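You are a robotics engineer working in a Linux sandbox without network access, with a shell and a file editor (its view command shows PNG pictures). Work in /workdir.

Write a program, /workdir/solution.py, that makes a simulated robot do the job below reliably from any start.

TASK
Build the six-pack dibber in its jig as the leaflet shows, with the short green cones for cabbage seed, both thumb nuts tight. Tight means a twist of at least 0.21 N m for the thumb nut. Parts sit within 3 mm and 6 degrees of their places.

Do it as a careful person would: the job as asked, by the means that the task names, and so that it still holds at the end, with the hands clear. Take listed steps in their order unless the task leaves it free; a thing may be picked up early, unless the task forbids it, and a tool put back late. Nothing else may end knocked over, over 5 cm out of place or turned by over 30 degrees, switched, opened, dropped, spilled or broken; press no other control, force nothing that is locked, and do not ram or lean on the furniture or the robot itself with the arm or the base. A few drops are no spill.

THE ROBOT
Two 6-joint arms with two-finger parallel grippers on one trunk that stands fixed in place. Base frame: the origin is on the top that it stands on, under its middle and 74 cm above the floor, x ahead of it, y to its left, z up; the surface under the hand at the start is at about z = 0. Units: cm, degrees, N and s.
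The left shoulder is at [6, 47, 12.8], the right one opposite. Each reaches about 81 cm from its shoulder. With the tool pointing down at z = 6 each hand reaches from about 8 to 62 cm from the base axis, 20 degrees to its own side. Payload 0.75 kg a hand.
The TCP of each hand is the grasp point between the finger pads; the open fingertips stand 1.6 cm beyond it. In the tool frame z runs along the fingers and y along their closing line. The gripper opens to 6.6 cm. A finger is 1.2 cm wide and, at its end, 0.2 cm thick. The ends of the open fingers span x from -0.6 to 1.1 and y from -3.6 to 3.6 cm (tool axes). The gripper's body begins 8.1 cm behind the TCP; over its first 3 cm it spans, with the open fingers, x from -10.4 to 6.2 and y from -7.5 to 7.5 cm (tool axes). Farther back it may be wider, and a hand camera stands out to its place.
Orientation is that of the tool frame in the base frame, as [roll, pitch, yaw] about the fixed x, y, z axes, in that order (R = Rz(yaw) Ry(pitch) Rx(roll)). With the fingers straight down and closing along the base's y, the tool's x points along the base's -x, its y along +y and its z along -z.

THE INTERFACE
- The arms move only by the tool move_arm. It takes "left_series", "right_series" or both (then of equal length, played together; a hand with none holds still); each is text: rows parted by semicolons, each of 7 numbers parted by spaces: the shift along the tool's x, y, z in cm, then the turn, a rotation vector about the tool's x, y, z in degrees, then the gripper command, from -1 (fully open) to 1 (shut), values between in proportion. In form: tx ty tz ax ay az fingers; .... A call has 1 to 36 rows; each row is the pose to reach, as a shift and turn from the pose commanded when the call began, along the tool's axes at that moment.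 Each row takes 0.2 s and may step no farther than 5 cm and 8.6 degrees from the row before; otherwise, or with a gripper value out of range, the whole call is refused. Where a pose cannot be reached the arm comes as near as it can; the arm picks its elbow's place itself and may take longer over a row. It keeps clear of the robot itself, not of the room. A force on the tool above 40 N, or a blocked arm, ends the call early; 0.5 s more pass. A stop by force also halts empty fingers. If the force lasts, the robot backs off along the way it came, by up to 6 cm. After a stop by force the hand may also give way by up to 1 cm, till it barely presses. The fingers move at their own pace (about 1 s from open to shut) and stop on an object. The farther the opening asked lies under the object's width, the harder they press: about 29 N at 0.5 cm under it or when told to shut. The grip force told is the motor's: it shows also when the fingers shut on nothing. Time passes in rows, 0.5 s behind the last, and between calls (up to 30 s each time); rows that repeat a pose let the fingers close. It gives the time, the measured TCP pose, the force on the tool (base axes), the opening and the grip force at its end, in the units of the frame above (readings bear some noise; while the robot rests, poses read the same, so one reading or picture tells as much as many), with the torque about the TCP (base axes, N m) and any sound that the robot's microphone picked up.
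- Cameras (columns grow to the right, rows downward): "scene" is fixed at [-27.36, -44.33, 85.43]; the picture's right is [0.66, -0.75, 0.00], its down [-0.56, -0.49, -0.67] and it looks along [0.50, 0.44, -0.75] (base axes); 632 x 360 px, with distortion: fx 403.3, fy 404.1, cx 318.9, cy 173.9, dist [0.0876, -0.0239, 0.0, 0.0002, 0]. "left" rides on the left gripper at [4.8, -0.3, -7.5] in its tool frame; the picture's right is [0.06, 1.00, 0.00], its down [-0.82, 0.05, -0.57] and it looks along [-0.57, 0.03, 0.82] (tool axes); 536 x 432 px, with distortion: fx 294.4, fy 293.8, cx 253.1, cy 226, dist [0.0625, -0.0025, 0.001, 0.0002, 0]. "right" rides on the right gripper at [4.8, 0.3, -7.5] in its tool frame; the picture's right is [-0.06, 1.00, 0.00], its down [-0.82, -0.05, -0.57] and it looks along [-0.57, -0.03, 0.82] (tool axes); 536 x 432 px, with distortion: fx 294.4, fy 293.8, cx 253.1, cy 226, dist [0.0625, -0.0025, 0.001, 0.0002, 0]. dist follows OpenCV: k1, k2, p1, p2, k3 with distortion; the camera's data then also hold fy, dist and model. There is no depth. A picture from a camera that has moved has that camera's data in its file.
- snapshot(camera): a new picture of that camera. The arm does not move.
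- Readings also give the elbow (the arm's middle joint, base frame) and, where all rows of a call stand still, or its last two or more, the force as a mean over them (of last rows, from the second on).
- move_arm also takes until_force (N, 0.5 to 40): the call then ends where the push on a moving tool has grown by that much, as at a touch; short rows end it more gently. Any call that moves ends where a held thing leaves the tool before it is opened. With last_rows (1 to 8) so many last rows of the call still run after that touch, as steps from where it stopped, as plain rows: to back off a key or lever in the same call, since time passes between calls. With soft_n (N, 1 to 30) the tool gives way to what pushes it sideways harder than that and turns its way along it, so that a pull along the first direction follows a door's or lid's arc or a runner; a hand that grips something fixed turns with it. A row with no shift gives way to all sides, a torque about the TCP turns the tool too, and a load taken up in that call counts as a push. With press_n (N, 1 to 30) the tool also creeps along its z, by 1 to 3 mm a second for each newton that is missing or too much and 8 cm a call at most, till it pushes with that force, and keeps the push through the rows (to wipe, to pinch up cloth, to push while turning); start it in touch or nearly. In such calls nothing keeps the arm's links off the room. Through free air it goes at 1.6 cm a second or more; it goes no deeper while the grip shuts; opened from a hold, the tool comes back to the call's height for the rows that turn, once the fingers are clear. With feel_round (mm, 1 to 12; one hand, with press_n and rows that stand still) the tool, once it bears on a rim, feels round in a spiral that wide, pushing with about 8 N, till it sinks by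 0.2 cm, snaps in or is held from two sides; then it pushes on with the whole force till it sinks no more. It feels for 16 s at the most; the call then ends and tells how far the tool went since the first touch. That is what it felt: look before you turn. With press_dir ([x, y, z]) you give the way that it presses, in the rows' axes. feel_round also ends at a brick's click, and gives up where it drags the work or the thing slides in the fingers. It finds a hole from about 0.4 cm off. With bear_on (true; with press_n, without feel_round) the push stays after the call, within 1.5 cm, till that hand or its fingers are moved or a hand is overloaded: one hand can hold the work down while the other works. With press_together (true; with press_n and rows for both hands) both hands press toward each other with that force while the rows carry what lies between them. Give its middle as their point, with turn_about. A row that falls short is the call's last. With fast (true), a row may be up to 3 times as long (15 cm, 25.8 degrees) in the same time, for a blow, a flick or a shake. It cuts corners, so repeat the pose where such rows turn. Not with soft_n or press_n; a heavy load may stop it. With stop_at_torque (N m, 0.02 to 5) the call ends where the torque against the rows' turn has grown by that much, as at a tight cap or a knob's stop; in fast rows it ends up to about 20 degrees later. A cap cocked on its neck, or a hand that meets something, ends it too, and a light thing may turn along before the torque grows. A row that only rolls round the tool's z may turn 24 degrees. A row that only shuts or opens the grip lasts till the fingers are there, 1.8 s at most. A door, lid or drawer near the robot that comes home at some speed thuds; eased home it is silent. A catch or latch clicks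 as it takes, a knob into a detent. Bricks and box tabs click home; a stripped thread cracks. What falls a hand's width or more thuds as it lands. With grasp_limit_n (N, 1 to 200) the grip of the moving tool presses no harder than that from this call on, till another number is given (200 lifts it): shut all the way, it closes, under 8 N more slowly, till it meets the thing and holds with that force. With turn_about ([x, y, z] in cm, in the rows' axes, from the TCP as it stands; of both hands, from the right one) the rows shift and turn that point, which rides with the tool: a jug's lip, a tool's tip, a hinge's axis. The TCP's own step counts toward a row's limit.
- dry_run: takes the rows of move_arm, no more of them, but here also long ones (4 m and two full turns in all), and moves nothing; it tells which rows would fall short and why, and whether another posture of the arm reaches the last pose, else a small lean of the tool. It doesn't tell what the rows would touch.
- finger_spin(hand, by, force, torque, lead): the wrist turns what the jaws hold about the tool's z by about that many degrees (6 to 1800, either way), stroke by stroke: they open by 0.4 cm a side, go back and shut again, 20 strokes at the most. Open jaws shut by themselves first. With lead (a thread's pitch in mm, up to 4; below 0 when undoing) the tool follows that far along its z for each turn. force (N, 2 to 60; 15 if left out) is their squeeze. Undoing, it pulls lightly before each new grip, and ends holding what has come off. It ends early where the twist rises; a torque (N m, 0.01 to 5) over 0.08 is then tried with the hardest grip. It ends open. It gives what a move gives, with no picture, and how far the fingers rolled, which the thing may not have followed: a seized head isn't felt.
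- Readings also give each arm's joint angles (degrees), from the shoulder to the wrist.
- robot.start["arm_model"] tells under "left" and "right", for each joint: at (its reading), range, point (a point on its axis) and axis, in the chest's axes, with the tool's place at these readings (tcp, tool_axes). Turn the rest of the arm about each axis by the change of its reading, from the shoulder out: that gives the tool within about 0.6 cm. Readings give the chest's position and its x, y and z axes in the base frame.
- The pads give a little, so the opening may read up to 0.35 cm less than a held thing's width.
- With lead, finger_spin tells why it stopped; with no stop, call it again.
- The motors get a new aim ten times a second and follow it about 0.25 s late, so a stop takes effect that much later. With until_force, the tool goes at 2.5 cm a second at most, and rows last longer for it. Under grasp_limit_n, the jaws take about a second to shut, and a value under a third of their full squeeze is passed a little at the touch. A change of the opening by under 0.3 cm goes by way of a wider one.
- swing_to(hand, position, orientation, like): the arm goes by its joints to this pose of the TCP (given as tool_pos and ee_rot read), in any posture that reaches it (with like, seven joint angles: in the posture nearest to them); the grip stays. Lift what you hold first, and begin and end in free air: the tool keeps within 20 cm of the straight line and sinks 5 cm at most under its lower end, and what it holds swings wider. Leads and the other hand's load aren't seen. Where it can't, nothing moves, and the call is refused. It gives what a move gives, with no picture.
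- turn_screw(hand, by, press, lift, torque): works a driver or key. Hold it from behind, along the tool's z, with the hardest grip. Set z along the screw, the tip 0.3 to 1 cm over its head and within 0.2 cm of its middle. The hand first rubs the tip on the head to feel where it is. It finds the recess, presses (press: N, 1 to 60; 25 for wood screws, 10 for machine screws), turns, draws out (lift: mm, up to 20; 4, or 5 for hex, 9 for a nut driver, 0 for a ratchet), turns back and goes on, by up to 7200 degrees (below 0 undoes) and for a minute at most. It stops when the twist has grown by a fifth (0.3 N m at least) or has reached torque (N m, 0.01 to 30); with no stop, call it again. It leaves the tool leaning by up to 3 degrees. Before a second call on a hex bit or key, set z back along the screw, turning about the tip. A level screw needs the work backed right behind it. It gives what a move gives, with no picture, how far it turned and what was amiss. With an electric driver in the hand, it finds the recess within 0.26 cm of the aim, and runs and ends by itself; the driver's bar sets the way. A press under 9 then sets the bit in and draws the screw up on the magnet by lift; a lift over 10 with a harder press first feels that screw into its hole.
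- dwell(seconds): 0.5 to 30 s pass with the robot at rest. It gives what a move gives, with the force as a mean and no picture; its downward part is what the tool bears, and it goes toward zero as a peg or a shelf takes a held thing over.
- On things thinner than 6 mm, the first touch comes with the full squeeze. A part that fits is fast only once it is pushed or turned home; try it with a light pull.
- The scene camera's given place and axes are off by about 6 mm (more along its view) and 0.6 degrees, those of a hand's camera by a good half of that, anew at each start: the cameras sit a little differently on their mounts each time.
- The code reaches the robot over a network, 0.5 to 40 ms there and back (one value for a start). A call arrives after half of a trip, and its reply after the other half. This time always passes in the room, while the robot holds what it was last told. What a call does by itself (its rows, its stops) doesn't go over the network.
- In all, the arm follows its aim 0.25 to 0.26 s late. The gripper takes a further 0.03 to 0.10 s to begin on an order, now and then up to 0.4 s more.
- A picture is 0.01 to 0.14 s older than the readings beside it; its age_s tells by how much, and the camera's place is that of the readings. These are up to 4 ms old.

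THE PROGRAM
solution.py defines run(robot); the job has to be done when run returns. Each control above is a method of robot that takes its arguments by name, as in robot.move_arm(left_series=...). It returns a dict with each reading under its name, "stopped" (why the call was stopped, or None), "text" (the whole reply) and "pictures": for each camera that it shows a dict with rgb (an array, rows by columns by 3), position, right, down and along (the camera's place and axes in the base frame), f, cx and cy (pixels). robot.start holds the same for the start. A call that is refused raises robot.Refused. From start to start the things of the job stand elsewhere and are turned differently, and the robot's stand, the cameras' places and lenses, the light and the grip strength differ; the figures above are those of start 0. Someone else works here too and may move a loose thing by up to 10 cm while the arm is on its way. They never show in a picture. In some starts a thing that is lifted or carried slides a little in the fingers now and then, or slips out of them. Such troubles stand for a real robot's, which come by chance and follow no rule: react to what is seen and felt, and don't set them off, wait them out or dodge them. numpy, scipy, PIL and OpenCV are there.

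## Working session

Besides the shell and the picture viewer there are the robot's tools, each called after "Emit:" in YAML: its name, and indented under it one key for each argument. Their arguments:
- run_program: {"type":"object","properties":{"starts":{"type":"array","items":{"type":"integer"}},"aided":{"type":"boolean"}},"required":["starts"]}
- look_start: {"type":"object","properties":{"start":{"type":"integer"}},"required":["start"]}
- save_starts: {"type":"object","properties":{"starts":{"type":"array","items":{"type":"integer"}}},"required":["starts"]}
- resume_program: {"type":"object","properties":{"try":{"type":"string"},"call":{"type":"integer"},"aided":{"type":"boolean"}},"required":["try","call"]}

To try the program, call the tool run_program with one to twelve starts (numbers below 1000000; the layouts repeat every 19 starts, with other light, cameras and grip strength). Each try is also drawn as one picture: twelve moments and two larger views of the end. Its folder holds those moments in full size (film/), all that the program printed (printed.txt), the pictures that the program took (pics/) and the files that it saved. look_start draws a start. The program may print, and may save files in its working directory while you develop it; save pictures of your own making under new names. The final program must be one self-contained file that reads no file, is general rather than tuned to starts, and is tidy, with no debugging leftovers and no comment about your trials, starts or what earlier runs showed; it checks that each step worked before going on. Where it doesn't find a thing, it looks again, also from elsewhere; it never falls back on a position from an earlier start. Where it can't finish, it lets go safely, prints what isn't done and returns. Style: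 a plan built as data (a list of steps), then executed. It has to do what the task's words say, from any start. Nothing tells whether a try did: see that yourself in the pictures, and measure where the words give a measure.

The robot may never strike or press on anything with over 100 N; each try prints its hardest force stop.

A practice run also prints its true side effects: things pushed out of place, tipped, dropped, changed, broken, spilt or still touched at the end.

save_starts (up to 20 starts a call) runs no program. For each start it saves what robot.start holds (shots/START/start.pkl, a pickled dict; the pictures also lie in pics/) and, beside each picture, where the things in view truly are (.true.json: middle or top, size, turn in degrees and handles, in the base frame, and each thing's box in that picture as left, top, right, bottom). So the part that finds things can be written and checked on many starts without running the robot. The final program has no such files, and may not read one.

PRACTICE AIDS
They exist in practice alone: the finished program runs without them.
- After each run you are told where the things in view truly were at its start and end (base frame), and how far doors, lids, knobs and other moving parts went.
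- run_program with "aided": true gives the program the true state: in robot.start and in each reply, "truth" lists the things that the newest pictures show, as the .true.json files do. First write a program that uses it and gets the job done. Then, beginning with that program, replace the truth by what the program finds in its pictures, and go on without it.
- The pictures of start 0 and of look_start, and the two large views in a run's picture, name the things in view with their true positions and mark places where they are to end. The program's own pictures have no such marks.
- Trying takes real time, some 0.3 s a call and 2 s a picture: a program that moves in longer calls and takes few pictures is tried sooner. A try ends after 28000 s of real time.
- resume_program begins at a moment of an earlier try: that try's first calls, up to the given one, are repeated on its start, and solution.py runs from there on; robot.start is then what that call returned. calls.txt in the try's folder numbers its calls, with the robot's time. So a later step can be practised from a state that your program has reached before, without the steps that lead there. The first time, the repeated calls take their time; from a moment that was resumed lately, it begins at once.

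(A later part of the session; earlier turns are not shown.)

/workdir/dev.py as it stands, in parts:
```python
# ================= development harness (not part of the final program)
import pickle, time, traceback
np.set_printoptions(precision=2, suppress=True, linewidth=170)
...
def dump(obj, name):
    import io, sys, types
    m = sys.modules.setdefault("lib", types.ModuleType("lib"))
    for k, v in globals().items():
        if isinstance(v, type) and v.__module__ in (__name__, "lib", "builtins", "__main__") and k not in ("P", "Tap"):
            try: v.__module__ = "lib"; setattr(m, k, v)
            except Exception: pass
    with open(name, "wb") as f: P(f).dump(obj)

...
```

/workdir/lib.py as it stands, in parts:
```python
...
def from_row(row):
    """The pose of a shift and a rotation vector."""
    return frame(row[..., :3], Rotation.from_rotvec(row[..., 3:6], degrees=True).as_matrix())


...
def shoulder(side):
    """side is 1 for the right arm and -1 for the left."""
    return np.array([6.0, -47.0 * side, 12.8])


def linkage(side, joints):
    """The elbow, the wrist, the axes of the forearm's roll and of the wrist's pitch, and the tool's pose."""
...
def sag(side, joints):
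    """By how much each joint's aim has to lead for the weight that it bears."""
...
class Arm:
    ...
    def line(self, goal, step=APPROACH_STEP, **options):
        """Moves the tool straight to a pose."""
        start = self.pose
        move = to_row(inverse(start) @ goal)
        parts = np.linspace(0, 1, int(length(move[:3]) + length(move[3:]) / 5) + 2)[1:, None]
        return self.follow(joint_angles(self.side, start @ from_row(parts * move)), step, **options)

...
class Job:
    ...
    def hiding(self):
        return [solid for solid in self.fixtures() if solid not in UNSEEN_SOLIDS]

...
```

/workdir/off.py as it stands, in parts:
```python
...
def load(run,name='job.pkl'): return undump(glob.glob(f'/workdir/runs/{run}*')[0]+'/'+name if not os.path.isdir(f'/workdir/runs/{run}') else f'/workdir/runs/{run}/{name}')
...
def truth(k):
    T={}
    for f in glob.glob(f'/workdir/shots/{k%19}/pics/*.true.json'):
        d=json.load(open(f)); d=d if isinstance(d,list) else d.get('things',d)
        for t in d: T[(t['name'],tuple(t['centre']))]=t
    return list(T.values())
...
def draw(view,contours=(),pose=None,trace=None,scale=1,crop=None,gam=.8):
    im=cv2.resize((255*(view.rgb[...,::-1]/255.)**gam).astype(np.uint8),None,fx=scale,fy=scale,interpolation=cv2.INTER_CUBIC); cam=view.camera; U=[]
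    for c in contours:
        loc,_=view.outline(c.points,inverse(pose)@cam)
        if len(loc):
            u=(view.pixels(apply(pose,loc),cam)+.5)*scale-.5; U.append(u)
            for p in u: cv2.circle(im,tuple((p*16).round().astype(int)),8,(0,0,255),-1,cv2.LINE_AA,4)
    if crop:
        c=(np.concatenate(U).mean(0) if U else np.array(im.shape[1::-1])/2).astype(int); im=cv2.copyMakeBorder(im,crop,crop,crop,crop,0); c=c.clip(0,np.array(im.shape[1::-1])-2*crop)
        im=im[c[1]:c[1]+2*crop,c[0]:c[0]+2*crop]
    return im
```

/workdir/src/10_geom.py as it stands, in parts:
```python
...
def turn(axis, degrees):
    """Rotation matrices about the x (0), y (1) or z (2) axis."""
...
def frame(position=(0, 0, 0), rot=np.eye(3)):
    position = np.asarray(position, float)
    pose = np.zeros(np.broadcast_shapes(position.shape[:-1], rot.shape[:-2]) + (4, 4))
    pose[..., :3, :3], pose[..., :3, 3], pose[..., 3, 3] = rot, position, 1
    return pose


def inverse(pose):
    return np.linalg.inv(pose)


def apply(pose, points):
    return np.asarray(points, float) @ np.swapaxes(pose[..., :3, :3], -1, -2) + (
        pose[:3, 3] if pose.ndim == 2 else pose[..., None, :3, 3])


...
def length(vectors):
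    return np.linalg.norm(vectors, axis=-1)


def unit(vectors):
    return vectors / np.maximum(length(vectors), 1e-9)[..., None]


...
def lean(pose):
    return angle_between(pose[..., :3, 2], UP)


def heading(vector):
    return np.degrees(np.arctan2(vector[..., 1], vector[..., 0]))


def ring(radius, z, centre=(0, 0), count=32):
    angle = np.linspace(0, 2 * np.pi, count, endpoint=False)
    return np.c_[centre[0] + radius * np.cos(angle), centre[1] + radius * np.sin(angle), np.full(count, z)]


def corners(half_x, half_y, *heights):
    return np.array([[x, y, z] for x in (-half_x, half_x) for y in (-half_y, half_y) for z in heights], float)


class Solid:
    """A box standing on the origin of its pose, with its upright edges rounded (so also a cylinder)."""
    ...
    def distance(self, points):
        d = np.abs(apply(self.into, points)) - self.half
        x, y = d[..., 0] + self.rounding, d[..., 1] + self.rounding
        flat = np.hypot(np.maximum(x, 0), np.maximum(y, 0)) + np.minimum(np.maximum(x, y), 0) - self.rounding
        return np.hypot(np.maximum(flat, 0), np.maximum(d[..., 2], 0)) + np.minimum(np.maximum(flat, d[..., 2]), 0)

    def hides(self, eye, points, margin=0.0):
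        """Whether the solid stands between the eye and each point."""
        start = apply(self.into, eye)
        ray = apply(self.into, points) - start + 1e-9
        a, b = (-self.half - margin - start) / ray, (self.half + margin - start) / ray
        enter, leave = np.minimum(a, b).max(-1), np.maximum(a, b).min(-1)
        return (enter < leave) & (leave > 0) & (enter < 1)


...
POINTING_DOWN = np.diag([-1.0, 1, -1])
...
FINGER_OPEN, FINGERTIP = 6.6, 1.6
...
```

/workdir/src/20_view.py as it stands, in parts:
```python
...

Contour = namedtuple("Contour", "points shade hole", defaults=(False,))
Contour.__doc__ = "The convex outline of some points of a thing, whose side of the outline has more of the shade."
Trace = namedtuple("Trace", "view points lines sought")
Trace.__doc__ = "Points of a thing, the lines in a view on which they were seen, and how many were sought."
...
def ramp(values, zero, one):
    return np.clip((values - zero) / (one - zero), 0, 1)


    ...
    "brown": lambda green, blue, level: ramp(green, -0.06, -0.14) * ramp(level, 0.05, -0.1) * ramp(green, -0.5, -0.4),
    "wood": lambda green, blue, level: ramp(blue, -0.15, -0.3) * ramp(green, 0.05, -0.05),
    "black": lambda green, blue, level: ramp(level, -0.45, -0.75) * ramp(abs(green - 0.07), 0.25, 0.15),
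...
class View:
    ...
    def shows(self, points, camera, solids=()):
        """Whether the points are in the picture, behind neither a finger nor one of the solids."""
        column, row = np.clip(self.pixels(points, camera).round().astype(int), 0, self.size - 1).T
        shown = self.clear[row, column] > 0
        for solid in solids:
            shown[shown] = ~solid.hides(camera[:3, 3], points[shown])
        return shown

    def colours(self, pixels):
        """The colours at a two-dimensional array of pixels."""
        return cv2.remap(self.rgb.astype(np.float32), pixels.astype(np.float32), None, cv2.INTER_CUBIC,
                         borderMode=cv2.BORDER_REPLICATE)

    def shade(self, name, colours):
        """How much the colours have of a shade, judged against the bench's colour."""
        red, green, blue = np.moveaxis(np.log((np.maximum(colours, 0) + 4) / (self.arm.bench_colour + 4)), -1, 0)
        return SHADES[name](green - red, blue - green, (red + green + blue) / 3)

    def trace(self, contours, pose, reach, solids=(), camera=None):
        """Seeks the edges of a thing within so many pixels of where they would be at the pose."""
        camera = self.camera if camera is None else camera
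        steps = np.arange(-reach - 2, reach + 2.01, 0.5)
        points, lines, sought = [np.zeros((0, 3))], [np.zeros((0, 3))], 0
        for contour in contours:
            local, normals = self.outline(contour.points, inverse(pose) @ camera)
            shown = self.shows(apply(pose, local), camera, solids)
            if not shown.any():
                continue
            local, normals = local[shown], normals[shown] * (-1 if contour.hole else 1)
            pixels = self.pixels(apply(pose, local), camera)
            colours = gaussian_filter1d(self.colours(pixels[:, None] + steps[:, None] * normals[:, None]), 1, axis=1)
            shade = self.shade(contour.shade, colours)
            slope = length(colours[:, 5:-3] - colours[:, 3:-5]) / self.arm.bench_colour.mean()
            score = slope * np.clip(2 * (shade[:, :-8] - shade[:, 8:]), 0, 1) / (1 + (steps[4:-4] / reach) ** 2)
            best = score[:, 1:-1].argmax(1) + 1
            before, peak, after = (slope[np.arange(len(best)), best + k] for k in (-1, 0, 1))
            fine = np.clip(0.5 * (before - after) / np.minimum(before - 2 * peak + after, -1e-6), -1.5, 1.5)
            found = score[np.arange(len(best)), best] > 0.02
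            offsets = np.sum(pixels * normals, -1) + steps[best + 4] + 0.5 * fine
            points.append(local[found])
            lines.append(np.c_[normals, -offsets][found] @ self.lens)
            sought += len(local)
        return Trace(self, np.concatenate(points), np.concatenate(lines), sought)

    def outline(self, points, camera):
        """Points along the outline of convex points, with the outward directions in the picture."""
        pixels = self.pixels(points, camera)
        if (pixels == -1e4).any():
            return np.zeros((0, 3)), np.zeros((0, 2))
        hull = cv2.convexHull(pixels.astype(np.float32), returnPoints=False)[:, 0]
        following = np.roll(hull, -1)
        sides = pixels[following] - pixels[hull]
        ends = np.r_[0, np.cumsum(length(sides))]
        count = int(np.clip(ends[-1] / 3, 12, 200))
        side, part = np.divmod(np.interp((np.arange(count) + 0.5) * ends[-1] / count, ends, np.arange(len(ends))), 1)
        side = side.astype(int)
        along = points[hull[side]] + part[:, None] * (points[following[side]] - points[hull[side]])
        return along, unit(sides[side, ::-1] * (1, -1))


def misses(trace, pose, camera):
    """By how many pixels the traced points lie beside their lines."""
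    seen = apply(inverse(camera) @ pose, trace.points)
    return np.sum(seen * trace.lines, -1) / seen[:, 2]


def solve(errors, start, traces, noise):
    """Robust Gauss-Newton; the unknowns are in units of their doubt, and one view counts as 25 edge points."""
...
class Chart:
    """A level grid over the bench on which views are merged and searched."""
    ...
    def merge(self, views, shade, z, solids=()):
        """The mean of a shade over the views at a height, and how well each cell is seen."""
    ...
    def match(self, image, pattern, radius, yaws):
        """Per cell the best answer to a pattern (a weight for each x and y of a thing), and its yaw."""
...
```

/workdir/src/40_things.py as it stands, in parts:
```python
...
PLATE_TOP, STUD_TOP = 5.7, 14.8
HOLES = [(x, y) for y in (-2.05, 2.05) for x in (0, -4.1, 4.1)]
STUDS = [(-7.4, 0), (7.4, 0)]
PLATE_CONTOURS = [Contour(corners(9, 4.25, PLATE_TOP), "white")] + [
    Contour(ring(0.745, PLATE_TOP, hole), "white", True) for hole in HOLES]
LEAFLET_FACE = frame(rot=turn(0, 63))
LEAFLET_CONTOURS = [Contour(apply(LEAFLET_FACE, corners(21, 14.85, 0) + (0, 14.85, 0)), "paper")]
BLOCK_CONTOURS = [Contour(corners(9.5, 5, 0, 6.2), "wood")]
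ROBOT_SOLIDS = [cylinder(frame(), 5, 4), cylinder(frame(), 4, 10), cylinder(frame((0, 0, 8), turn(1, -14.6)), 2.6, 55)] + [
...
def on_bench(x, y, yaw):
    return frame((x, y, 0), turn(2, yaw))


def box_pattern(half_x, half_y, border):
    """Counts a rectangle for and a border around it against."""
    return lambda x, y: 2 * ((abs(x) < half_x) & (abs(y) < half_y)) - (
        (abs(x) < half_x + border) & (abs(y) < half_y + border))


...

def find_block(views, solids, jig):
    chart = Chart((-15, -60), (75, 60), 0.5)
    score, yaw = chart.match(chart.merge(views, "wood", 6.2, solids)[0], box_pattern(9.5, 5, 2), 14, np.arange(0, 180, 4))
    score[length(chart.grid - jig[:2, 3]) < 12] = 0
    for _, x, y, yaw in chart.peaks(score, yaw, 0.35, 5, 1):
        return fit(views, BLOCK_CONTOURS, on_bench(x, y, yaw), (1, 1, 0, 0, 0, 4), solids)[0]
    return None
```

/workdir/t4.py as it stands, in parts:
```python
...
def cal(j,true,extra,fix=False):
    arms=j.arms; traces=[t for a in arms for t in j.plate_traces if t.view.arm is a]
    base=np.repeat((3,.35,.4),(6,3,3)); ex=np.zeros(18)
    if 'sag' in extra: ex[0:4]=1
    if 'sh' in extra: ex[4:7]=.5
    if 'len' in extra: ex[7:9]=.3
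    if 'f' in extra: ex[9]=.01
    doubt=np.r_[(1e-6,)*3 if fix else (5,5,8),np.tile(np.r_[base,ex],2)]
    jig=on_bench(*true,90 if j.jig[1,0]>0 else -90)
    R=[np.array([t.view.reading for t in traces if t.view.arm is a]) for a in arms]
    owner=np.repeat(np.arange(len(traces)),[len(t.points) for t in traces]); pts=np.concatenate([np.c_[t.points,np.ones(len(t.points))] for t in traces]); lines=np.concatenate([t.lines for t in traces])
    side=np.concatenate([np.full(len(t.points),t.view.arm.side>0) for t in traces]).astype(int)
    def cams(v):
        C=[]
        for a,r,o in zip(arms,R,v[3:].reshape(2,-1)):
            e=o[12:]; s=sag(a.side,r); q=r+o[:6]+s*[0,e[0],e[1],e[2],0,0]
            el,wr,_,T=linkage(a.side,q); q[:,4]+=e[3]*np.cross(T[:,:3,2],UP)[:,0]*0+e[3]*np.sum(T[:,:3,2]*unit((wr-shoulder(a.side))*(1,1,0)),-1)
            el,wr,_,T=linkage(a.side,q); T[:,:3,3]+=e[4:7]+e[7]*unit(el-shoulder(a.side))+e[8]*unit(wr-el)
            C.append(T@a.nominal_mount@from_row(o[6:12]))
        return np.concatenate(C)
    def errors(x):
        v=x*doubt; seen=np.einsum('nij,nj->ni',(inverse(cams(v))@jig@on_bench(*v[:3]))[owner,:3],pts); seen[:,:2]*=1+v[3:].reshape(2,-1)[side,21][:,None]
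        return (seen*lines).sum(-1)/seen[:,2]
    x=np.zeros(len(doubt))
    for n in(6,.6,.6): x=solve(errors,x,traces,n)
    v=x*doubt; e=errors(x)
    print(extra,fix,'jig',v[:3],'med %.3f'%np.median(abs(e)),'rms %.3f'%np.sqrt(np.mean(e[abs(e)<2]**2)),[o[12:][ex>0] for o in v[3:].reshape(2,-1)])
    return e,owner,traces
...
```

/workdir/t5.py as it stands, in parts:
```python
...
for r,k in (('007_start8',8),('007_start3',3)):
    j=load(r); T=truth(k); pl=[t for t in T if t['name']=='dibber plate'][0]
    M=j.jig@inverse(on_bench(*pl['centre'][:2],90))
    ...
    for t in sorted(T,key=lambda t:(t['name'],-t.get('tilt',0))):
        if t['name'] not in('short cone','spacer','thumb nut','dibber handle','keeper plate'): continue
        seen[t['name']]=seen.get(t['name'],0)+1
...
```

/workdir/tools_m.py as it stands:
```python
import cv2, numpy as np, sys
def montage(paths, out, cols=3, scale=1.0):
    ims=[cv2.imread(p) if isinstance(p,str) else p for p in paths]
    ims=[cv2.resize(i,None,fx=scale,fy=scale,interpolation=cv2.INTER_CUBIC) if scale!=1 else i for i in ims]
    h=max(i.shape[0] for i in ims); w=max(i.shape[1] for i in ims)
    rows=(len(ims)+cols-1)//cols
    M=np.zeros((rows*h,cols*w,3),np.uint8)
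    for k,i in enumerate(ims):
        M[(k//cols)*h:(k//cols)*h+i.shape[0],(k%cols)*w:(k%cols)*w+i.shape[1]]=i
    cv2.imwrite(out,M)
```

View /workdir/v/a.png

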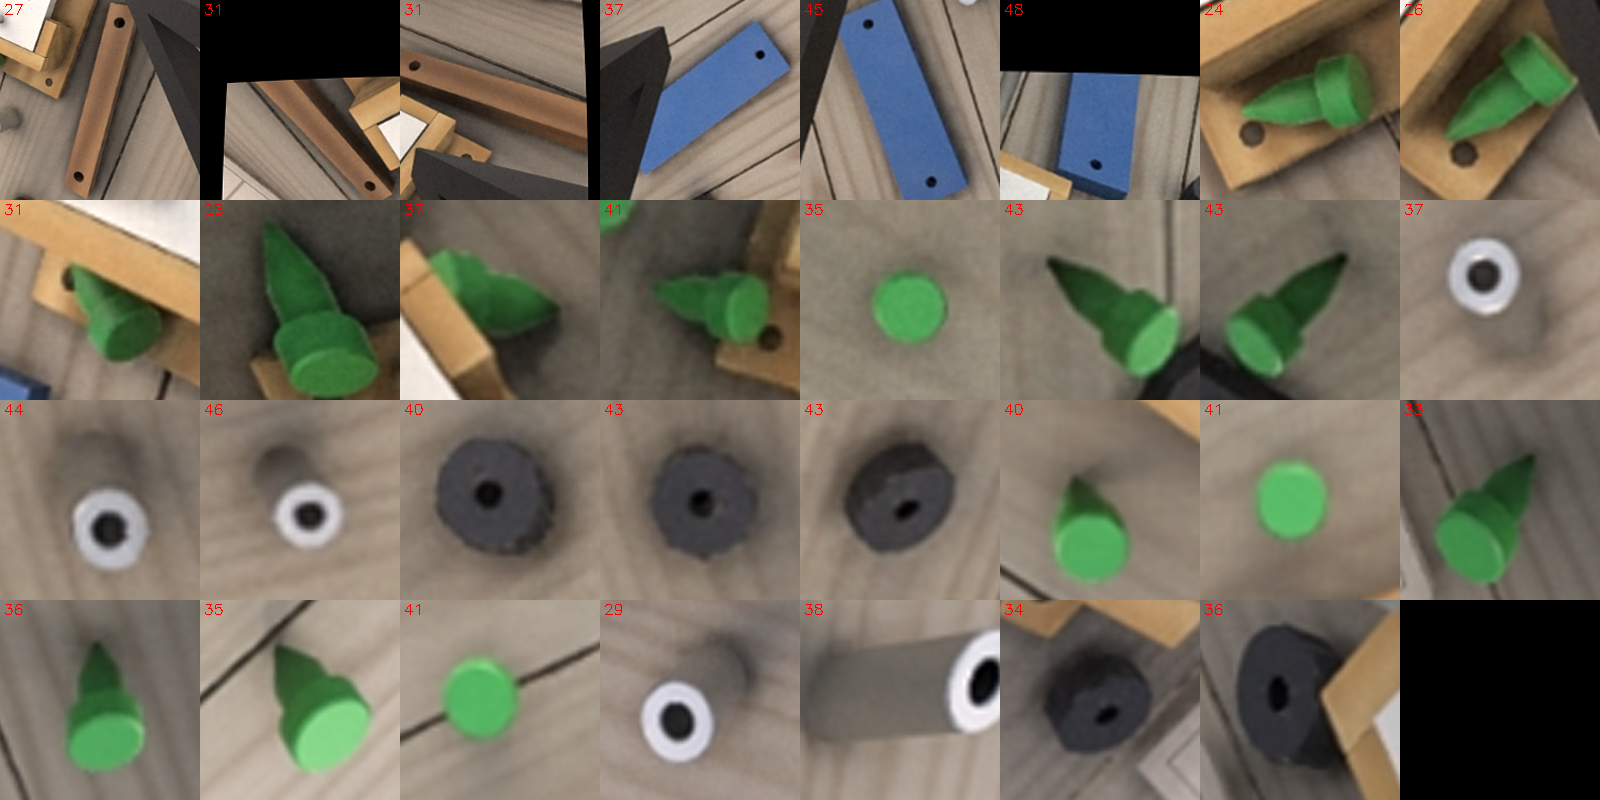

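```bash
cd /workdir && python3 - <<'E'
s=open('src/10_geom.py').read()
s=s.replace('''        return (enter < leave) & (leave > 0) & (enter < 1)
''','''        enter, leave = np.maximum(enter, 0), np.minimum(leave, 1)
        return (enter < leave) & (self.distance(eye + (enter + leave)[:, None] / 2 * (points - eye)) < 0)
''').replace("def hides(self, eye, points, margin=0.0):","def hides(self, eye, points):").replace("(-self.half - margin - start) / ray, (self.half + margin - start) / ray","(-self.half - start) / ray, (self.half - start) / ray")
open('src/10_geom.py','w').write(s)

s=open('src/20_view.py').read()
s=s.replace('''Contour = namedtuple("Contour", "points shade hole", defaults=(False,))
Contour.__doc__ = "The convex outline of some points of a thing, whose side of the outline has more of the shade."
''','''Contour = namedtuple("Contour", "role points shade")
Contour.__doc__ = "The outline of a convex 'body', or of a 'face' or 'hole' on top; the thing has more of the shade."
''')
s=s.replace('''        for contour in contours:
            local, normals = self.outline(contour.points, inverse(pose) @ camera)
            shown = self.shows(apply(pose, local), camera, solids)
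            if not shown.any():
                continue
            local, normals = local[shown], normals[shown] * (-1 if contour.hole else 1)
            pixels''','''        for contour, local, normals in self.outlines(contours, inverse(pose) @ camera):
            shown = self.shows(apply(pose, local), camera, solids)
            if not shown.any():
                continue
            local, normals = local[shown], normals[shown] * (-1 if contour.role == "hole" else 1)
            pixels''')
a=s.index('    def outline(self'); b=s.index('def misses(')
s=s[:a]+'''    def outlines(self, contours, camera):
        """Each contour that faces the camera, points along it, and the outward directions there in the picture."""
        outlines = []
        for contour in contours:
            pixels = self.pixels(contour.points, camera)
            turned_away = contour.role != "body" and unit(camera[:3, 3] - contour.points.mean(0))[2] < 0.25
            if turned_away or (pixels == -1e4).any():
                continue
            hull = cv2.convexHull(pixels.astype(np.float32), returnPoints=False)[:, 0]
            points, sides = contour.points[hull], pixels[np.roll(hull, -1)] - pixels[hull]
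            ends = np.r_[0, np.cumsum(length(sides))]
            count = int(np.clip(ends[-1] / 3, 12, 250))
            side, part = np.divmod(np.interp((np.arange(count) + 0.5) * ends[-1] / count, ends, np.arange(len(ends))), 1)
            side = side.astype(int)
            along = points[side] + part[:, None] * (np.roll(points, -1, 0) - points)[side]
            outlines.append((contour, along, self.pixels(along, camera), unit(sides[side, ::-1] * (1, -1))))
        for contour, along, pixels, normals in outlines:
            free = np.ones(len(along), bool)
            for other, _, rim, outward in outlines:
                if other is not contour and other.role == contour.role == "body":
                    free &= (pixels @ outward.T - np.sum(rim * outward, -1)).max(1) > 0.5
            yield contour, along[free], normals[free]


'''+s[b:]
s=s.replace('''ramp(blue, -0.15, -0.3) * ramp(green, 0.05, -0.05),''','''ramp(blue, -0.08, -0.2) * ramp(green, 0.05, -0.05),''')
open('src/20_view.py','w').write(s)

s=open('src/40_things.py').read()
s=s.replace('''[Contour(corners(9, 4.25, PLATE_TOP), "white")] + [
    Contour(ring(0.745, PLATE_TOP, hole), "white", True) for hole in HOLES]''','''[Contour("face", corners(9, 4.25, PLATE_TOP), "white")] + [
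    Contour("hole", ring(0.745, PLATE_TOP, hole), "white") for hole in HOLES]''')
s=s.replace('[Contour(apply(LEAFLET_FACE','[Contour("body", apply(LEAFLET_FACE')
s=s.replace('''BLOCK_CONTOURS = [Contour(corners(9.5, 5, 0, 6.2), "wood")]''','''BLOCK_TOP = 6.2
BLOCK_HOLES = [(x, y) for x in (-6.9, -2.3, 2.3, 6.9) for y in (-2.3, 2.3)]
BLOCK_CONTOURS = [Contour("body", corners(9.5, 5, 0, BLOCK_TOP), "wood")] + [
    Contour("hole", ring(0.75, BLOCK_TOP, hole), "light") for hole in BLOCK_HOLES]''')
a=s.index('def find_block(')
s=s[:a]+'''def find_block(views, solids, jig):
    chart = Chart((-15, -60), (75, 60), 0.5)
    wood = chart.merge(views, "wood", BLOCK_TOP, solids)[0]
    score, yaw = chart.match(wood, box_pattern(9.5, 5, 2), 14, np.arange(0, 180, 4))
    score[length(chart.grid - jig[:2, 3]) < 12] = 0
    for _, x, y, yaw in chart.peaks(score, yaw, 0.3, 5, 4):
        pose, share, _ = fit(views, BLOCK_CONTOURS, on_bench(x, y, yaw), (1, 1, 0, 0, 0, 4), solids)
        if share > 0.35:
            return pose
    return None
'''
open('src/40_things.py','w').write(s)
s=open('off.py').read()
s=s.replace('''    for c in contours:
        loc,_=view.outline(c.points,inverse(pose)@cam)''','''    for c,loc,_ in (view.outlines(contours,inverse(pose)@cam) if contours else []):''')
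open('off.py','w').write(s)
E
cat > src/45_parts.py <<'E'


# ---------------------------------------------------------------- the parts

Grip = namedtuple("Grip", "tool width tilt cost seats")
Grip.__doc__ = "The tool's pose in the part's frame, and whether the part can be fitted from there."
Sign = namedtuple("Sign", "z pattern yaws postures")
Sign.__doc__ = "How a part shows on a chart at a height, and its possible poses about that spot."


def grips(spots, width, overshoot, tilts, seats):
    """Grips with the fingertips so far beyond a spot, tilted about their closing line."""
    return [Grip(frame(spot, turn(1, tilt) @ POINTING_DOWN) @ frame((-0.3, 0, overshoot - FINGERTIP)), width, tilt,
                 (tilt / 30) ** 2 + (spot[0] / 3) ** 2, abs(tilt) <= seats) for spot in spots for tilt in tilts]


def disc_pattern(hole, radius, border):
    return lambda x, y: 2 * ((np.hypot(x, y) < radius) & (np.hypot(x, y) >= hole)) - (np.hypot(x, y) < radius + border)


class Kind:
    """A kind of part. Its pieces are (half x, half y, bottom, top); round kinds turn freely about their z."""

    def __init__(self, name, count, shade, is_round, pieces, contours, signs, holds):
        self.name, self.count, self.shade, self.is_round = name, count, shade, is_round
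        self.pieces, self.contours, self.signs, self.grips = pieces, contours, signs, holds
        self.height = max(piece[3] for piece in pieces)
        self.turns = frame(rot=turn(2, np.arange(0, 360, 15 if is_round else 180)))
        self.skin = np.concatenate([ring(x, z, count=8) if is_round else corners(x, y, z)
                                    for x, y, *ends in pieces for z in ends])

    def solids(self, pose):
        return [Solid(pose @ frame((0, 0, bottom)), x, y, top - bottom, x * self.is_round)
                for x, y, bottom, top in self.pieces]

    def spheres(self):
        """Rows of x, y, z and radius that about cover the part."""
        x, y = np.max(self.pieces, 0)[:2]
        radius = y if self.is_round else self.height / 2 + 0.2
        spots = [np.linspace(-max(half - radius, 0), max(half - radius, 0), int(np.ceil(half / radius - 1e-6)))
                 for half in (x, y, self.height / 2)]
        return np.array([(a, b, c + self.height / 2, radius) for a in spots[0] for b in spots[1] for c in spots[2]])

    def middle(self, pose):
        return apply(pose, (0, 0, self.height / 2))

    def fit(self, views, guess, shift, tilt, solids=(), reaches=(7, 4, 2, 2)):
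        """Fits the part about its middle, with a doubt of (level, upright) cm and (lean, yaw) degrees."""
        middle = frame((0, 0, self.height / 2))
        contours = [contour._replace(points=contour.points - middle[:3, 3]) for contour in self.contours]
        doubt = (shift[0], shift[0], shift[1], tilt[0], tilt[0], 0 if self.is_round else tilt[1])
        pose, share, traces = fit(views, contours, guess @ middle, doubt, solids, reaches)
        return pose @ inverse(middle), share, sum(trace.sought for trace in traces)


def bar(name, shade, half_width, height, overshoot):
    contours = [Contour("body", corners(9, half_width, 0, height), shade)] + [
        Contour("hole", ring(0.5, height, stud), "light") for stud in STUDS]
    sign = Sign(height, box_pattern(9, half_width, 1), np.arange(0, 180, 4), frame([(0, 0, -height)]))
    spots = [(x, 0, height / 2) for x in (0, -2, 2, -4, 4)]
    return Kind(name, 1, shade, False, [(9, half_width, 0, height)], contours, [sign],
                grips(spots, 2 * half_width, overshoot, np.arange(-45, 46, 5), 35))


FALLEN_CONE = np.array([frame(rot=turn(2, yaw) @ turn(1, tilt)) @ frame((0, 0, -z)) for z in (2.7, 3.4)
                        for tilt in (0, 20, 38, 51, 64, 76, 90, 110, 180) for yaw in range(0, 360, 15)])
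CONE = Kind("short cone", 6, "green", True, [(1.05, 1.05, 3, 4), (0.7, 0.7, 1.5, 3), (0.3, 0.3, 0.4, 1.5)],
            [Contour("body", np.r_[ring(1.05, 3), ring(1.05, 4)], "green"),
             Contour("body", np.r_[ring(0.7, 3), ring(0.7, 1.7), ring(0.08, 0)], "green")],
            [Sign(z, disc_pattern(0, 0.9, 0), [0], FALLEN_CONE) for z in (3.5, 2.8, 2, 1.1, 4.6, 6.6)],
            grips([(0, 0, 3.5)], 2.1, 0.6, np.arange(-75, 76, 5), 75)
            + grips([(0, 0, 2.2)], 1.4, 0.4, (-120, -105, -90, -75, 75, 90, 105, 120), 0))
KEEPER = bar("keeper plate", "blue", 2.8, 1.2, 0.35)
HANDLE = bar("handle", "brown", 1.2, 2.0, 0.6)
SPACER = Kind("spacer", 2, "grey", True, [(1, 1, 0, 4)],
              [Contour("face", ring(1, 4), "light"), Contour("hole", ring(0.48, 4), "light")],
              [Sign(4, disc_pattern(0.45, 1, 0.5), [0], frame([(0, 0, -4)]))],
              grips([(0, 0, 3)], 2.0, 0.9, np.arange(-60, 61, 5), 50))
NUT = Kind("thumb nut", 2, "black", True, [(1.6, 1.6, 0, 1.8)],
           [Contour("body", np.r_[ring(1.57, 0), ring(1.57, 1.8)], "black"), Contour("hole", ring(0.4, 1.8), "light")],
           [Sign(1.3, disc_pattern(0, 1.5, 1.2), [0], frame([(0, 0, -1.3)]))],
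           grips([(0, 0, 0.9)], 3.2, 0.55, np.r_[-45:-9:5, -8:9:2, 10:46:5], 8))
KINDS = [CONE, KEEPER, SPACER, HANDLE, NUT]


class Part:
    def __init__(self, kind, pose):
        self.kind, self.pose, self.seat = kind, pose, None

    @property
    def middle(self):
        return self.kind.middle(self.pose)

    def solids(self):
        return self.kind.solids(self.pose)


def fill(views, kind, poses, solids):
    """How much of the part's shade the views show where it would be at each pose."""
    points = apply(poses, (kind.skin - (0, 0, kind.height / 2)) * 0.85 + (0, 0, kind.height / 2))
    total = weights = 0
    for view in views:
        camera = view.camera
        shown = view.shows(points.reshape(-1, 3), camera, solids).reshape(points.shape[:2])
        total = total + shown * view.shade(kind.shade, view.colours(view.pixels(points, camera)))
        weights = weights + shown
    return (total / np.maximum(weights, 1)).mean(-1) - np.maximum(-points[..., 2].min(-1), 0)


def seek(views, kind, chart, solids, known):
    """The parts of a kind that the views show on a chart, other than the known parts; the surest first."""
    peaks, found = [], []
    for sign in kind.signs:
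        image = chart.merge(views, kind.shade, sign.z, solids)[0]
        score, yaw = chart.match(image, sign.pattern, 3 if kind.is_round else 11, sign.yaws)
        peaks += [(*peak, sign) for peak in chart.peaks(score, yaw, 0.3, 1.8, 2 * kind.count + 2)]
    for score, x, y, yaw, sign in sorted(peaks, key=lambda peak: -peak[0]):
        spot = np.array([x, y, sign.z])
        taken = [solid for part in known + [part for _, part in found] for solid in part.solids()]
        if any(solid.distance(spot) < 0.9 for solid in taken) or any(solid.distance(spot) < 0 for solid in solids):
            continue
        near = sorted((view for view in views if view.shows(spot[None], view.camera, solids)[0]),
                      key=lambda view: length(view.camera[:3, 3] - spot))[:8]
        if len(near) < 2:
            continue
        guesses = frame(spot, turn(2, yaw)) @ sign.postures
        guesses = guesses[np.argsort(-fill(near, kind, guesses, solids))[:2]]
        pose, share, _ = max((kind.fit(near, guess, (0.6, 0.4), (8, 4), solids) for guess in guesses), key=lambda f: f[1])
        DEBUG and print(kind.name, round(score, 2), spot, len(near), round(share, 2), kind.middle(pose), lean(pose).round())
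        if share > 0.4 and not any(solid.distance(kind.middle(pose)) < 0.3 for solid in taken):
            found.append((share + score, Part(kind, pose)))
    return [part for _, part in sorted(found, key=lambda entry: -entry[0])]
E
sed -i 's/^import pickle, time, traceback/import pickle, time, traceback\nDEBUG = False/' dev.py
cat > t6.py <<'E'
from off import *
import off
off.DEBUG=True
for r in sys.argv[1:]:
    j=load(r); j.block=None; t=time.time(); j.block=find_block(j.views,j.hiding(),j.jig); print('block',j.block[:3,3],heading(j.block[:3,0]),time.time()-t)
    ch=Chart((-15,-58),(72,58))
    for k in KINDS:
        t=time.time(); P=seek(j.views,k,ch,j.hiding(),[]); print('  ->',len(P),round(time.time()-t,1))
E
python3 t6.py 007_start8 007_start3
```

```text
block [28.06 28.81  0.  ] 98.64160927202433 1.871824026107788
short cone 1.0 [14.75 29.25  3.5 ] 8 0.8 [14.71 29.3   2.08] 1.0
short cone 1.0 [36.75 10.25  3.5 ] 8 0.91 [36.71 10.17  2.  ] 0.0
short cone 1.0 [32.   18.25  3.5 ] 8 0.85 [31.85 18.34  1.96] 2.0
short cone 1.0 [21.25 14.5   3.5 ] 8 0.57 [21.07 15.59  2.49] 51.0
short cone 0.95 [31.75 12.    2.  ] 8 0.79 [32.83 11.91  1.34] 49.0
short cone 0.92 [ 23.5  -12.25   2.  ] 8 0.37 [ 23.35 -12.13   2.99] 168.0
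short cone 0.92 [ 23.5  -12.25   2.8 ] 8 0.84 [ 22.4  -11.84   1.86] 78.0
short cone 0.62 [21.25 14.5   1.1 ] 8 0.56 [21.25 14.43  4.78] 177.0
short cone 0.53 [ 22.75 -12.     4.6 ] 8 0.29 [ 23.65 -11.89   2.46] 39.0
short cone 0.49 [32.25 18.25  6.6 ] 8 0.72 [31.8  18.32  2.08] 4.0
short cone 0.49 [32.25 12.    4.6 ] 8 0.18 [31.51 12.05  2.52] 22.0
short cone 0.47 [15.   30.25  6.6 ] 8 0.72 [14.76 29.21  2.24] 5.0
short cone 0.43 [32.5 12.   6.6] 8 0.19 [31.78 11.9   3.  ] 15.0
short cone 0.38 [36.75 10.5   6.6 ] 8 0.82 [36.73 10.16  1.98] 0.0
short cone 0.35 [33.5  12.25  3.5 ] 8 0.16 [31.69 12.15  2.34] 54.0
short cone 0.34 [ 23.5  -12.75   6.6 ] 8 0.17 [ 23.17 -11.9    3.07] 18.0
short cone 0.33 [ 21.5 -11.5   3.5] 8 0.39 [ 23.41 -12.36   2.01] 91.0
short cone 0.32 [37.75 11.75  2.  ] 8 0.55 [35.71  9.41  4.36] 125.0
  -> 8 32.3
keeper plate 0.84 [ 18.5 -25.5   1.2] 7 0.81 [ 18.38 -25.41   0.57] 2.0
  -> 1 4.4
spacer 0.69 [ 27.25 -18.     4.  ] 8 0.9 [ 27.37 -17.94   1.82] 2.0
spacer 0.66 [ 31.5  -34.25   4.  ] 7 0.84 [ 31.47 -34.26   1.66] 6.0
  -> 2 3.7
handle 0.7 [ 35.75 -11.     2.  ] 8 0.86 [ 35.9  -11.22   0.89] 1.0
  -> 1 4.1
thumb nut 0.7 [ 32.75 -26.5    1.3 ] 7 0.8 [ 32.61 -26.6    0.62] 8.0
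thumb nut 0.63 [-4.25 41.5   1.3 ] 2 0.57 [-4.07 41.95  1.3 ] 18.0
thumb nut 0.57 [  8.75 -19.75   1.3 ] 8 0.78 [  8.67 -19.66   0.77] 3.0
thumb nut 0.46 [ 33.25 -10.     1.3 ] 8 0.12 [33.03 -9.99  1.28] 25.0
thumb nut 0.44 [32.25  9.75  1.3 ] 8 0.33 [31.96  9.66  0.58] 19.0
  -> 3 4.1
block [13.57 22.09  0.  ] 89.90846048017075 1.7531890869140625
short cone 1.0 [25.75 -5.75  3.5 ] 8 0.87 [25.84 -5.59  1.87] 1.0
short cone 0.98 [ 6.25 33.5   3.5 ] 6 0.41 [ 6.27 33.73  1.57] 7.0
short cone 0.98 [25.5 16.   3.5] 8 0.73 [25.55 15.96  1.94] 3.0
short cone 0.98 [4.75 8.5  3.5 ] 8 0.81 [4.91 8.44 1.99] 2.0
short cone 0.95 [ 3.5  21.75  3.5 ] 8 0.58 [ 3.68 22.    1.9 ] 2.0
short cone 0.95 [-1.   16.25  2.8 ] 8 0.61 [-0.44 16.1   2.14] 3.0
short cone 0.86 [ 6.25 33.25  4.6 ] 5 0.47 [ 6.18 33.77  1.6 ] 9.0
short cone 0.48 [5.5  8.75 6.6 ] 8 0.83 [4.92 8.42 2.01] 2.0
short cone 0.48 [ 7.   33.75  6.6 ] 5 0.46 [ 6.15 33.52  2.8 ] 9.0
short cone 0.44 [26.25 16.25  6.6 ] 8 0.31 [25.4  16.1   3.07] 9.0
short cone 0.38 [ 2.75 21.75  6.6 ] 7 0.31 [ 3.6  22.2   2.48] 17.0
short cone 0.36 [-1.5  16.75  6.6 ] 8 0.44 [-0.54 16.19  2.14] 13.0
short cone 0.36 [26.   17.75  2.  ] 8 0.42 [24.88 14.99  4.21] 124.0
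short cone 0.32 [ 5.5 32.5  6.6] 5 0.27 [ 6.01 33.65  3.01] 23.0
short cone 0.31 [ 4.5  33.25  1.1 ] 7 0.31 [ 7.01 33.87  3.52] 126.0
short cone 0.31 [27.25 -6.5   2.  ] 8 0.57 [25.03 -4.86  4.28] 130.0
  -> 8 29.6
keeper plate 0.87 [ 36.75 -37.     1.2 ] 8 0.63 [ 36.56 -37.09   0.55] 11.0
  -> 1 4.4
spacer 0.82 [-6.75 -8.25  4.  ] 6 0.8 [-6.61 -8.27  1.97] 4.0
spacer 0.78 [  2. -13.   4.] 8 0.85 [  2.01 -13.03   1.95] 3.0
  -> 2 4.3
handle 0.62 [ 13.25 -32.25   2.  ] 8 0.76 [ 13.31 -32.43   0.88] 0.0
  -> 1 4.3
thumb nut 0.61 [ 25.5  -19.75   1.3 ] 8 0.71 [ 25.26 -19.61   0.7 ] 1.0
thumb nut 0.47 [26.   4.   1.3] 8 0.69 [25.83  3.76  0.79] 2.0
thumb nut 0.47 [ -4.25 -41.     1.3 ] 4 0.13 [ -4.82 -42.08   1.32] 51.0
thumb nut 0.4 [ 10.5  -37.25   1.3 ] 8 0.11 [ 10.28 -37.48   1.65] 20.0
  -> 2 4.2
```

```bash
cd /workdir && cat > t7.py <<'E'
from off import *
KN={'short cone':CONE,'keeper plate':KEEPER,'dibber handle':HANDLE,'spacer':SPACER,'thumb nut':NUT}
def landmarks(j,k):
    T=truth(k); pl=[t for t in T if t['name']=='dibber plate'][0]; jig=on_bench(*pl['centre'][:2],90 if j.jig[1,0]>0 else -90); M=j.jig@inverse(jig)
    L=[(jig,j.plate_traces,'plate')]; H=j.hiding()
    for t in T:
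        if t['name']=='cone block': con=BLOCK_CONTOURS[1:]
        elif t['name'] in KN and t.get('tilt',0)<3: con=KN[t['name']].contours
        else: continue
        if t['name']=='short cone': con=[Contour('body',con[0].points,'green'),con[1]]
        P=on_bench(*t['centre'][:2],t['yaw']); tr=[]
        for v in j.views:
            c=apply(M@P,[[0,0,2]])
            if not v.shows(c,v.camera,H if t['name']!='cone block' else H[:-1])[0] or unit(v.camera[:3,3]-c[0])[2]<.6: continue
            p,sh,(x,)=fit([v],con,M@P,(.4,.4,.1,0,0,1),H if t['name']!='cone block' else H[:-1],(6,3,2))
            if sh>.6: tr.append(x)
        L.append((P,tr,t['name']))
    return L
NAMES=dict(sag=(0,4,1),sh=(4,7,.5),len=(7,9,.3),f=(9,10,.01),gear=(10,16,.02),base=(16,18,.5),ax=(18,22,.5))
def cal(j,L,extra):
    arms=j.arms; views=j.views; ex=np.zeros(22)
    for e in extra: a,b,s=NAMES[e]; ex[a:b]=s
    doubt=np.r_[np.tile(np.r_[np.repeat((3,.35,.4),(6,3,3)),ex],2),np.tile((.04,.04,.3),len(L))]; n=68
    traces=[t for l in L for t in l[1]]; lm=np.concatenate([np.full(len(t.points),i) for i,l in enumerate(L) for t in l[1]])
    owner=np.concatenate([np.full(len(t.points),views.index(t.view)) for t in traces]); pts=np.concatenate([np.c_[t.points,np.ones(len(t.points))] for t in traces]); lines=np.concatenate([t.lines for t in traces])
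    R=np.array([v.reading for v in views]); S=np.array([v.arm.side>0 for v in views]); P=np.array([l[0] for l in L])
    def errors(x):
        v=x*doubt; C=np.zeros((len(views),4,4))
        for k,(a,o) in enumerate(zip(arms,v[:n].reshape(2,-1))):
            r=R[S==k]; e=o[12:]; s=sag(a.side,r); q=r+o[:6]+s*[0,e[0],e[1],e[2],0,0]+(r-[50,0,80,0,90,0])*e[10:16]
            el,wr,ro,T=linkage(a.side,q); q[:,4]+=e[3]*np.sum(T[:,:3,2]*unit((wr-shoulder(a.side))*(1,1,0)),-1)
            el,wr,ro,T=linkage(a.side,q); T[:,:3,3]+=e[4:7]+e[7]*unit(el-shoulder(a.side))+e[8]*unit(wr-el)
            C[S==k]=frame(shoulder(a.side),turn(0,e[16])@turn(1,e[17]))@frame(-shoulder(a.side))@T@a.nominal_mount@from_row(o[6:12])
        d=v[n:].reshape(-1,3); W=P@frame(d*[1,1,0],turn(2,d[:,2]))
        seen=np.einsum('nij,nj->ni',(inverse(C)[:,None]@W)[owner,lm,:3],pts); seen[:,:2]*=1+v[:n].reshape(2,-1)[S[owner].astype(int),21][:,None]
        return (seen*lines).sum(-1)/seen[:,2]
    x=np.zeros(len(doubt))
    for nz in(6,.6): x=solve(errors,x,traces,nz)
    v=x*doubt; e=errors(x)
    print(extra,'med %.3f plate %.3f'%(np.median(abs(e)),np.median(abs(e[lm==0]))),'rms %.3f'%np.sqrt(np.mean(e[abs(e)<3]**2)),[o[12:][ex>0]*np.where(ex[ex>0]<.03,100,1) for o in v[:n].reshape(2,-1)])
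    return v
if __name__=='__main__':
  for r,k in(('007_start3',3),('007_start8',8)):
    j=load(r); L=landmarks(j,k); print([(l[2][:6],len(l[1])) for l in L])
    for ex in([],['sag'],['len'],['sh'],['f'],['gear'],['base'],['sag','len','sh','gear','base']): cal(j,L,ex)
E
time python3 t7.py
```

```text
[('plate', 20), ('short ', 5), ('short ', 8), ('short ', 7), ('short ', 4), ('short ', 19), ('short ', 13), ('keeper', 4), ('dibber', 4), ('spacer', 4), ('spacer', 12), ('thumb ', 13), ('thumb ', 16), ('cone b', 8)]
[] med 0.372 plate 0.334 rms 0.708 [array([], dtype=float64), array([], dtype=float64)]
['sag'] med 0.308 plate 0.257 rms 0.629 [array([-0.27, -0.06, -0.03, -0.13]), array([-0.16,  0.43,  0.25, -0.07])]
['len'] med 0.297 plate 0.245 rms 0.626 [array([-0.06, -0.11]), array([-0.11, -0.18])]
['sh'] med 0.300 plate 0.257 rms 0.615 [array([0.03, 0.13, 0.17]), array([-0.02, -0.27,  0.31])]
['f'] med 0.372 plate 0.334 rms 0.712 [array([-0.13]), array([0.41])]
['gear'] med 0.314 plate 0.270 rms 0.624 [array([ 0.14,  0.34, -0.04,  0.01,  0.03,  0.  ]), array([ 0.39,  0.52, -0.02,  0.07,  0.04,  0.01])]
['base'] med 0.351 plate 0.307 rms 0.699 [array([ 0.13, -0.18]), array([-0.22, -0.13])]
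['sag', 'len', 'sh', 'gear', 'base'] med 0.280 plate 0.242 rms 0.600 [array([-0.24,  0.08,  0.01,  0.02, -0.02,  0.12,  0.12, -0.02, -0.02,  0.05, -0.29,  0.05,  0.02,  0.03, -0.  , -0.12, -0.26]), array([-0.38,  0.3 ,  0.18,  0.03, -0.09, -0.27,  0.22, -0.  , -0.  ,  0.01, -0.69,  0.  , -0.1 , -0.04,  0.02,  0.13, -0.27])]
[('plate', 23), ('short ', 5), ('short ', 16), ('short ', 11), ('short ', 9), ('keeper', 5), ('dibber', 17), ('spacer', 5), ('spacer', 11), ('thumb ', 6), ('thumb ', 7), ('cone b', 3)]
[] med 0.366 plate 0.297 rms 0.728 [array([], dtype=float64), array([], dtype=float64)]
['sag'] med 0.343 plate 0.286 rms 0.711 [array([-0.01, -0.02,  0.15, -0.01]), array([-0.53,  0.19, -0.25, -0.04])]
['len'] med 0.368 plate 0.309 rms 0.705 [array([0.03, 0.1 ]), array([-0.22, -0.19])]
['sh'] med 0.251 plate 0.217 rms 0.581 [array([-0.22, -0.14, -0.02]), array([-0.81, -0.01,  0.41])]
['f'] med 0.362 plate 0.293 rms 0.717 [array([-0.19]), array([-0.58])]
['gear'] med 0.364 plate 0.321 rms 0.710 [array([-0.15, -0.11, -0.04,  0.03,  0.01,  0.03]), array([ 0.44,  0.53, -0.3 , -0.03, -0.06,  0.  ])]
['base'] med 0.383 plate 0.339 rms 0.728 [array([-0.06,  0.26]), array([-0.65,  0.1 ])]
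['sag', 'len', 'sh', 'gear', 'base'] med 0.244 plate 0.211 rms 0.558 [array([ 0.09, -0.26, -0.18,  0.05, -0.17, -0.16, -0.01, -0.04,  0.09,  0.07,  0.43, -0.  ,  0.01,  0.14,  0.01,  0.01,  0.08]), array([-0.01,  0.14,  0.13,  0.08, -0.88,  0.06,  0.37, -0.06, -0.03,  0.11,  0.16,  0.29,  0.14,  0.17, -0.  , -0.39, -0.23])]
real	0m29.429s
user	0m45.218s
sys	0m0.390s
```

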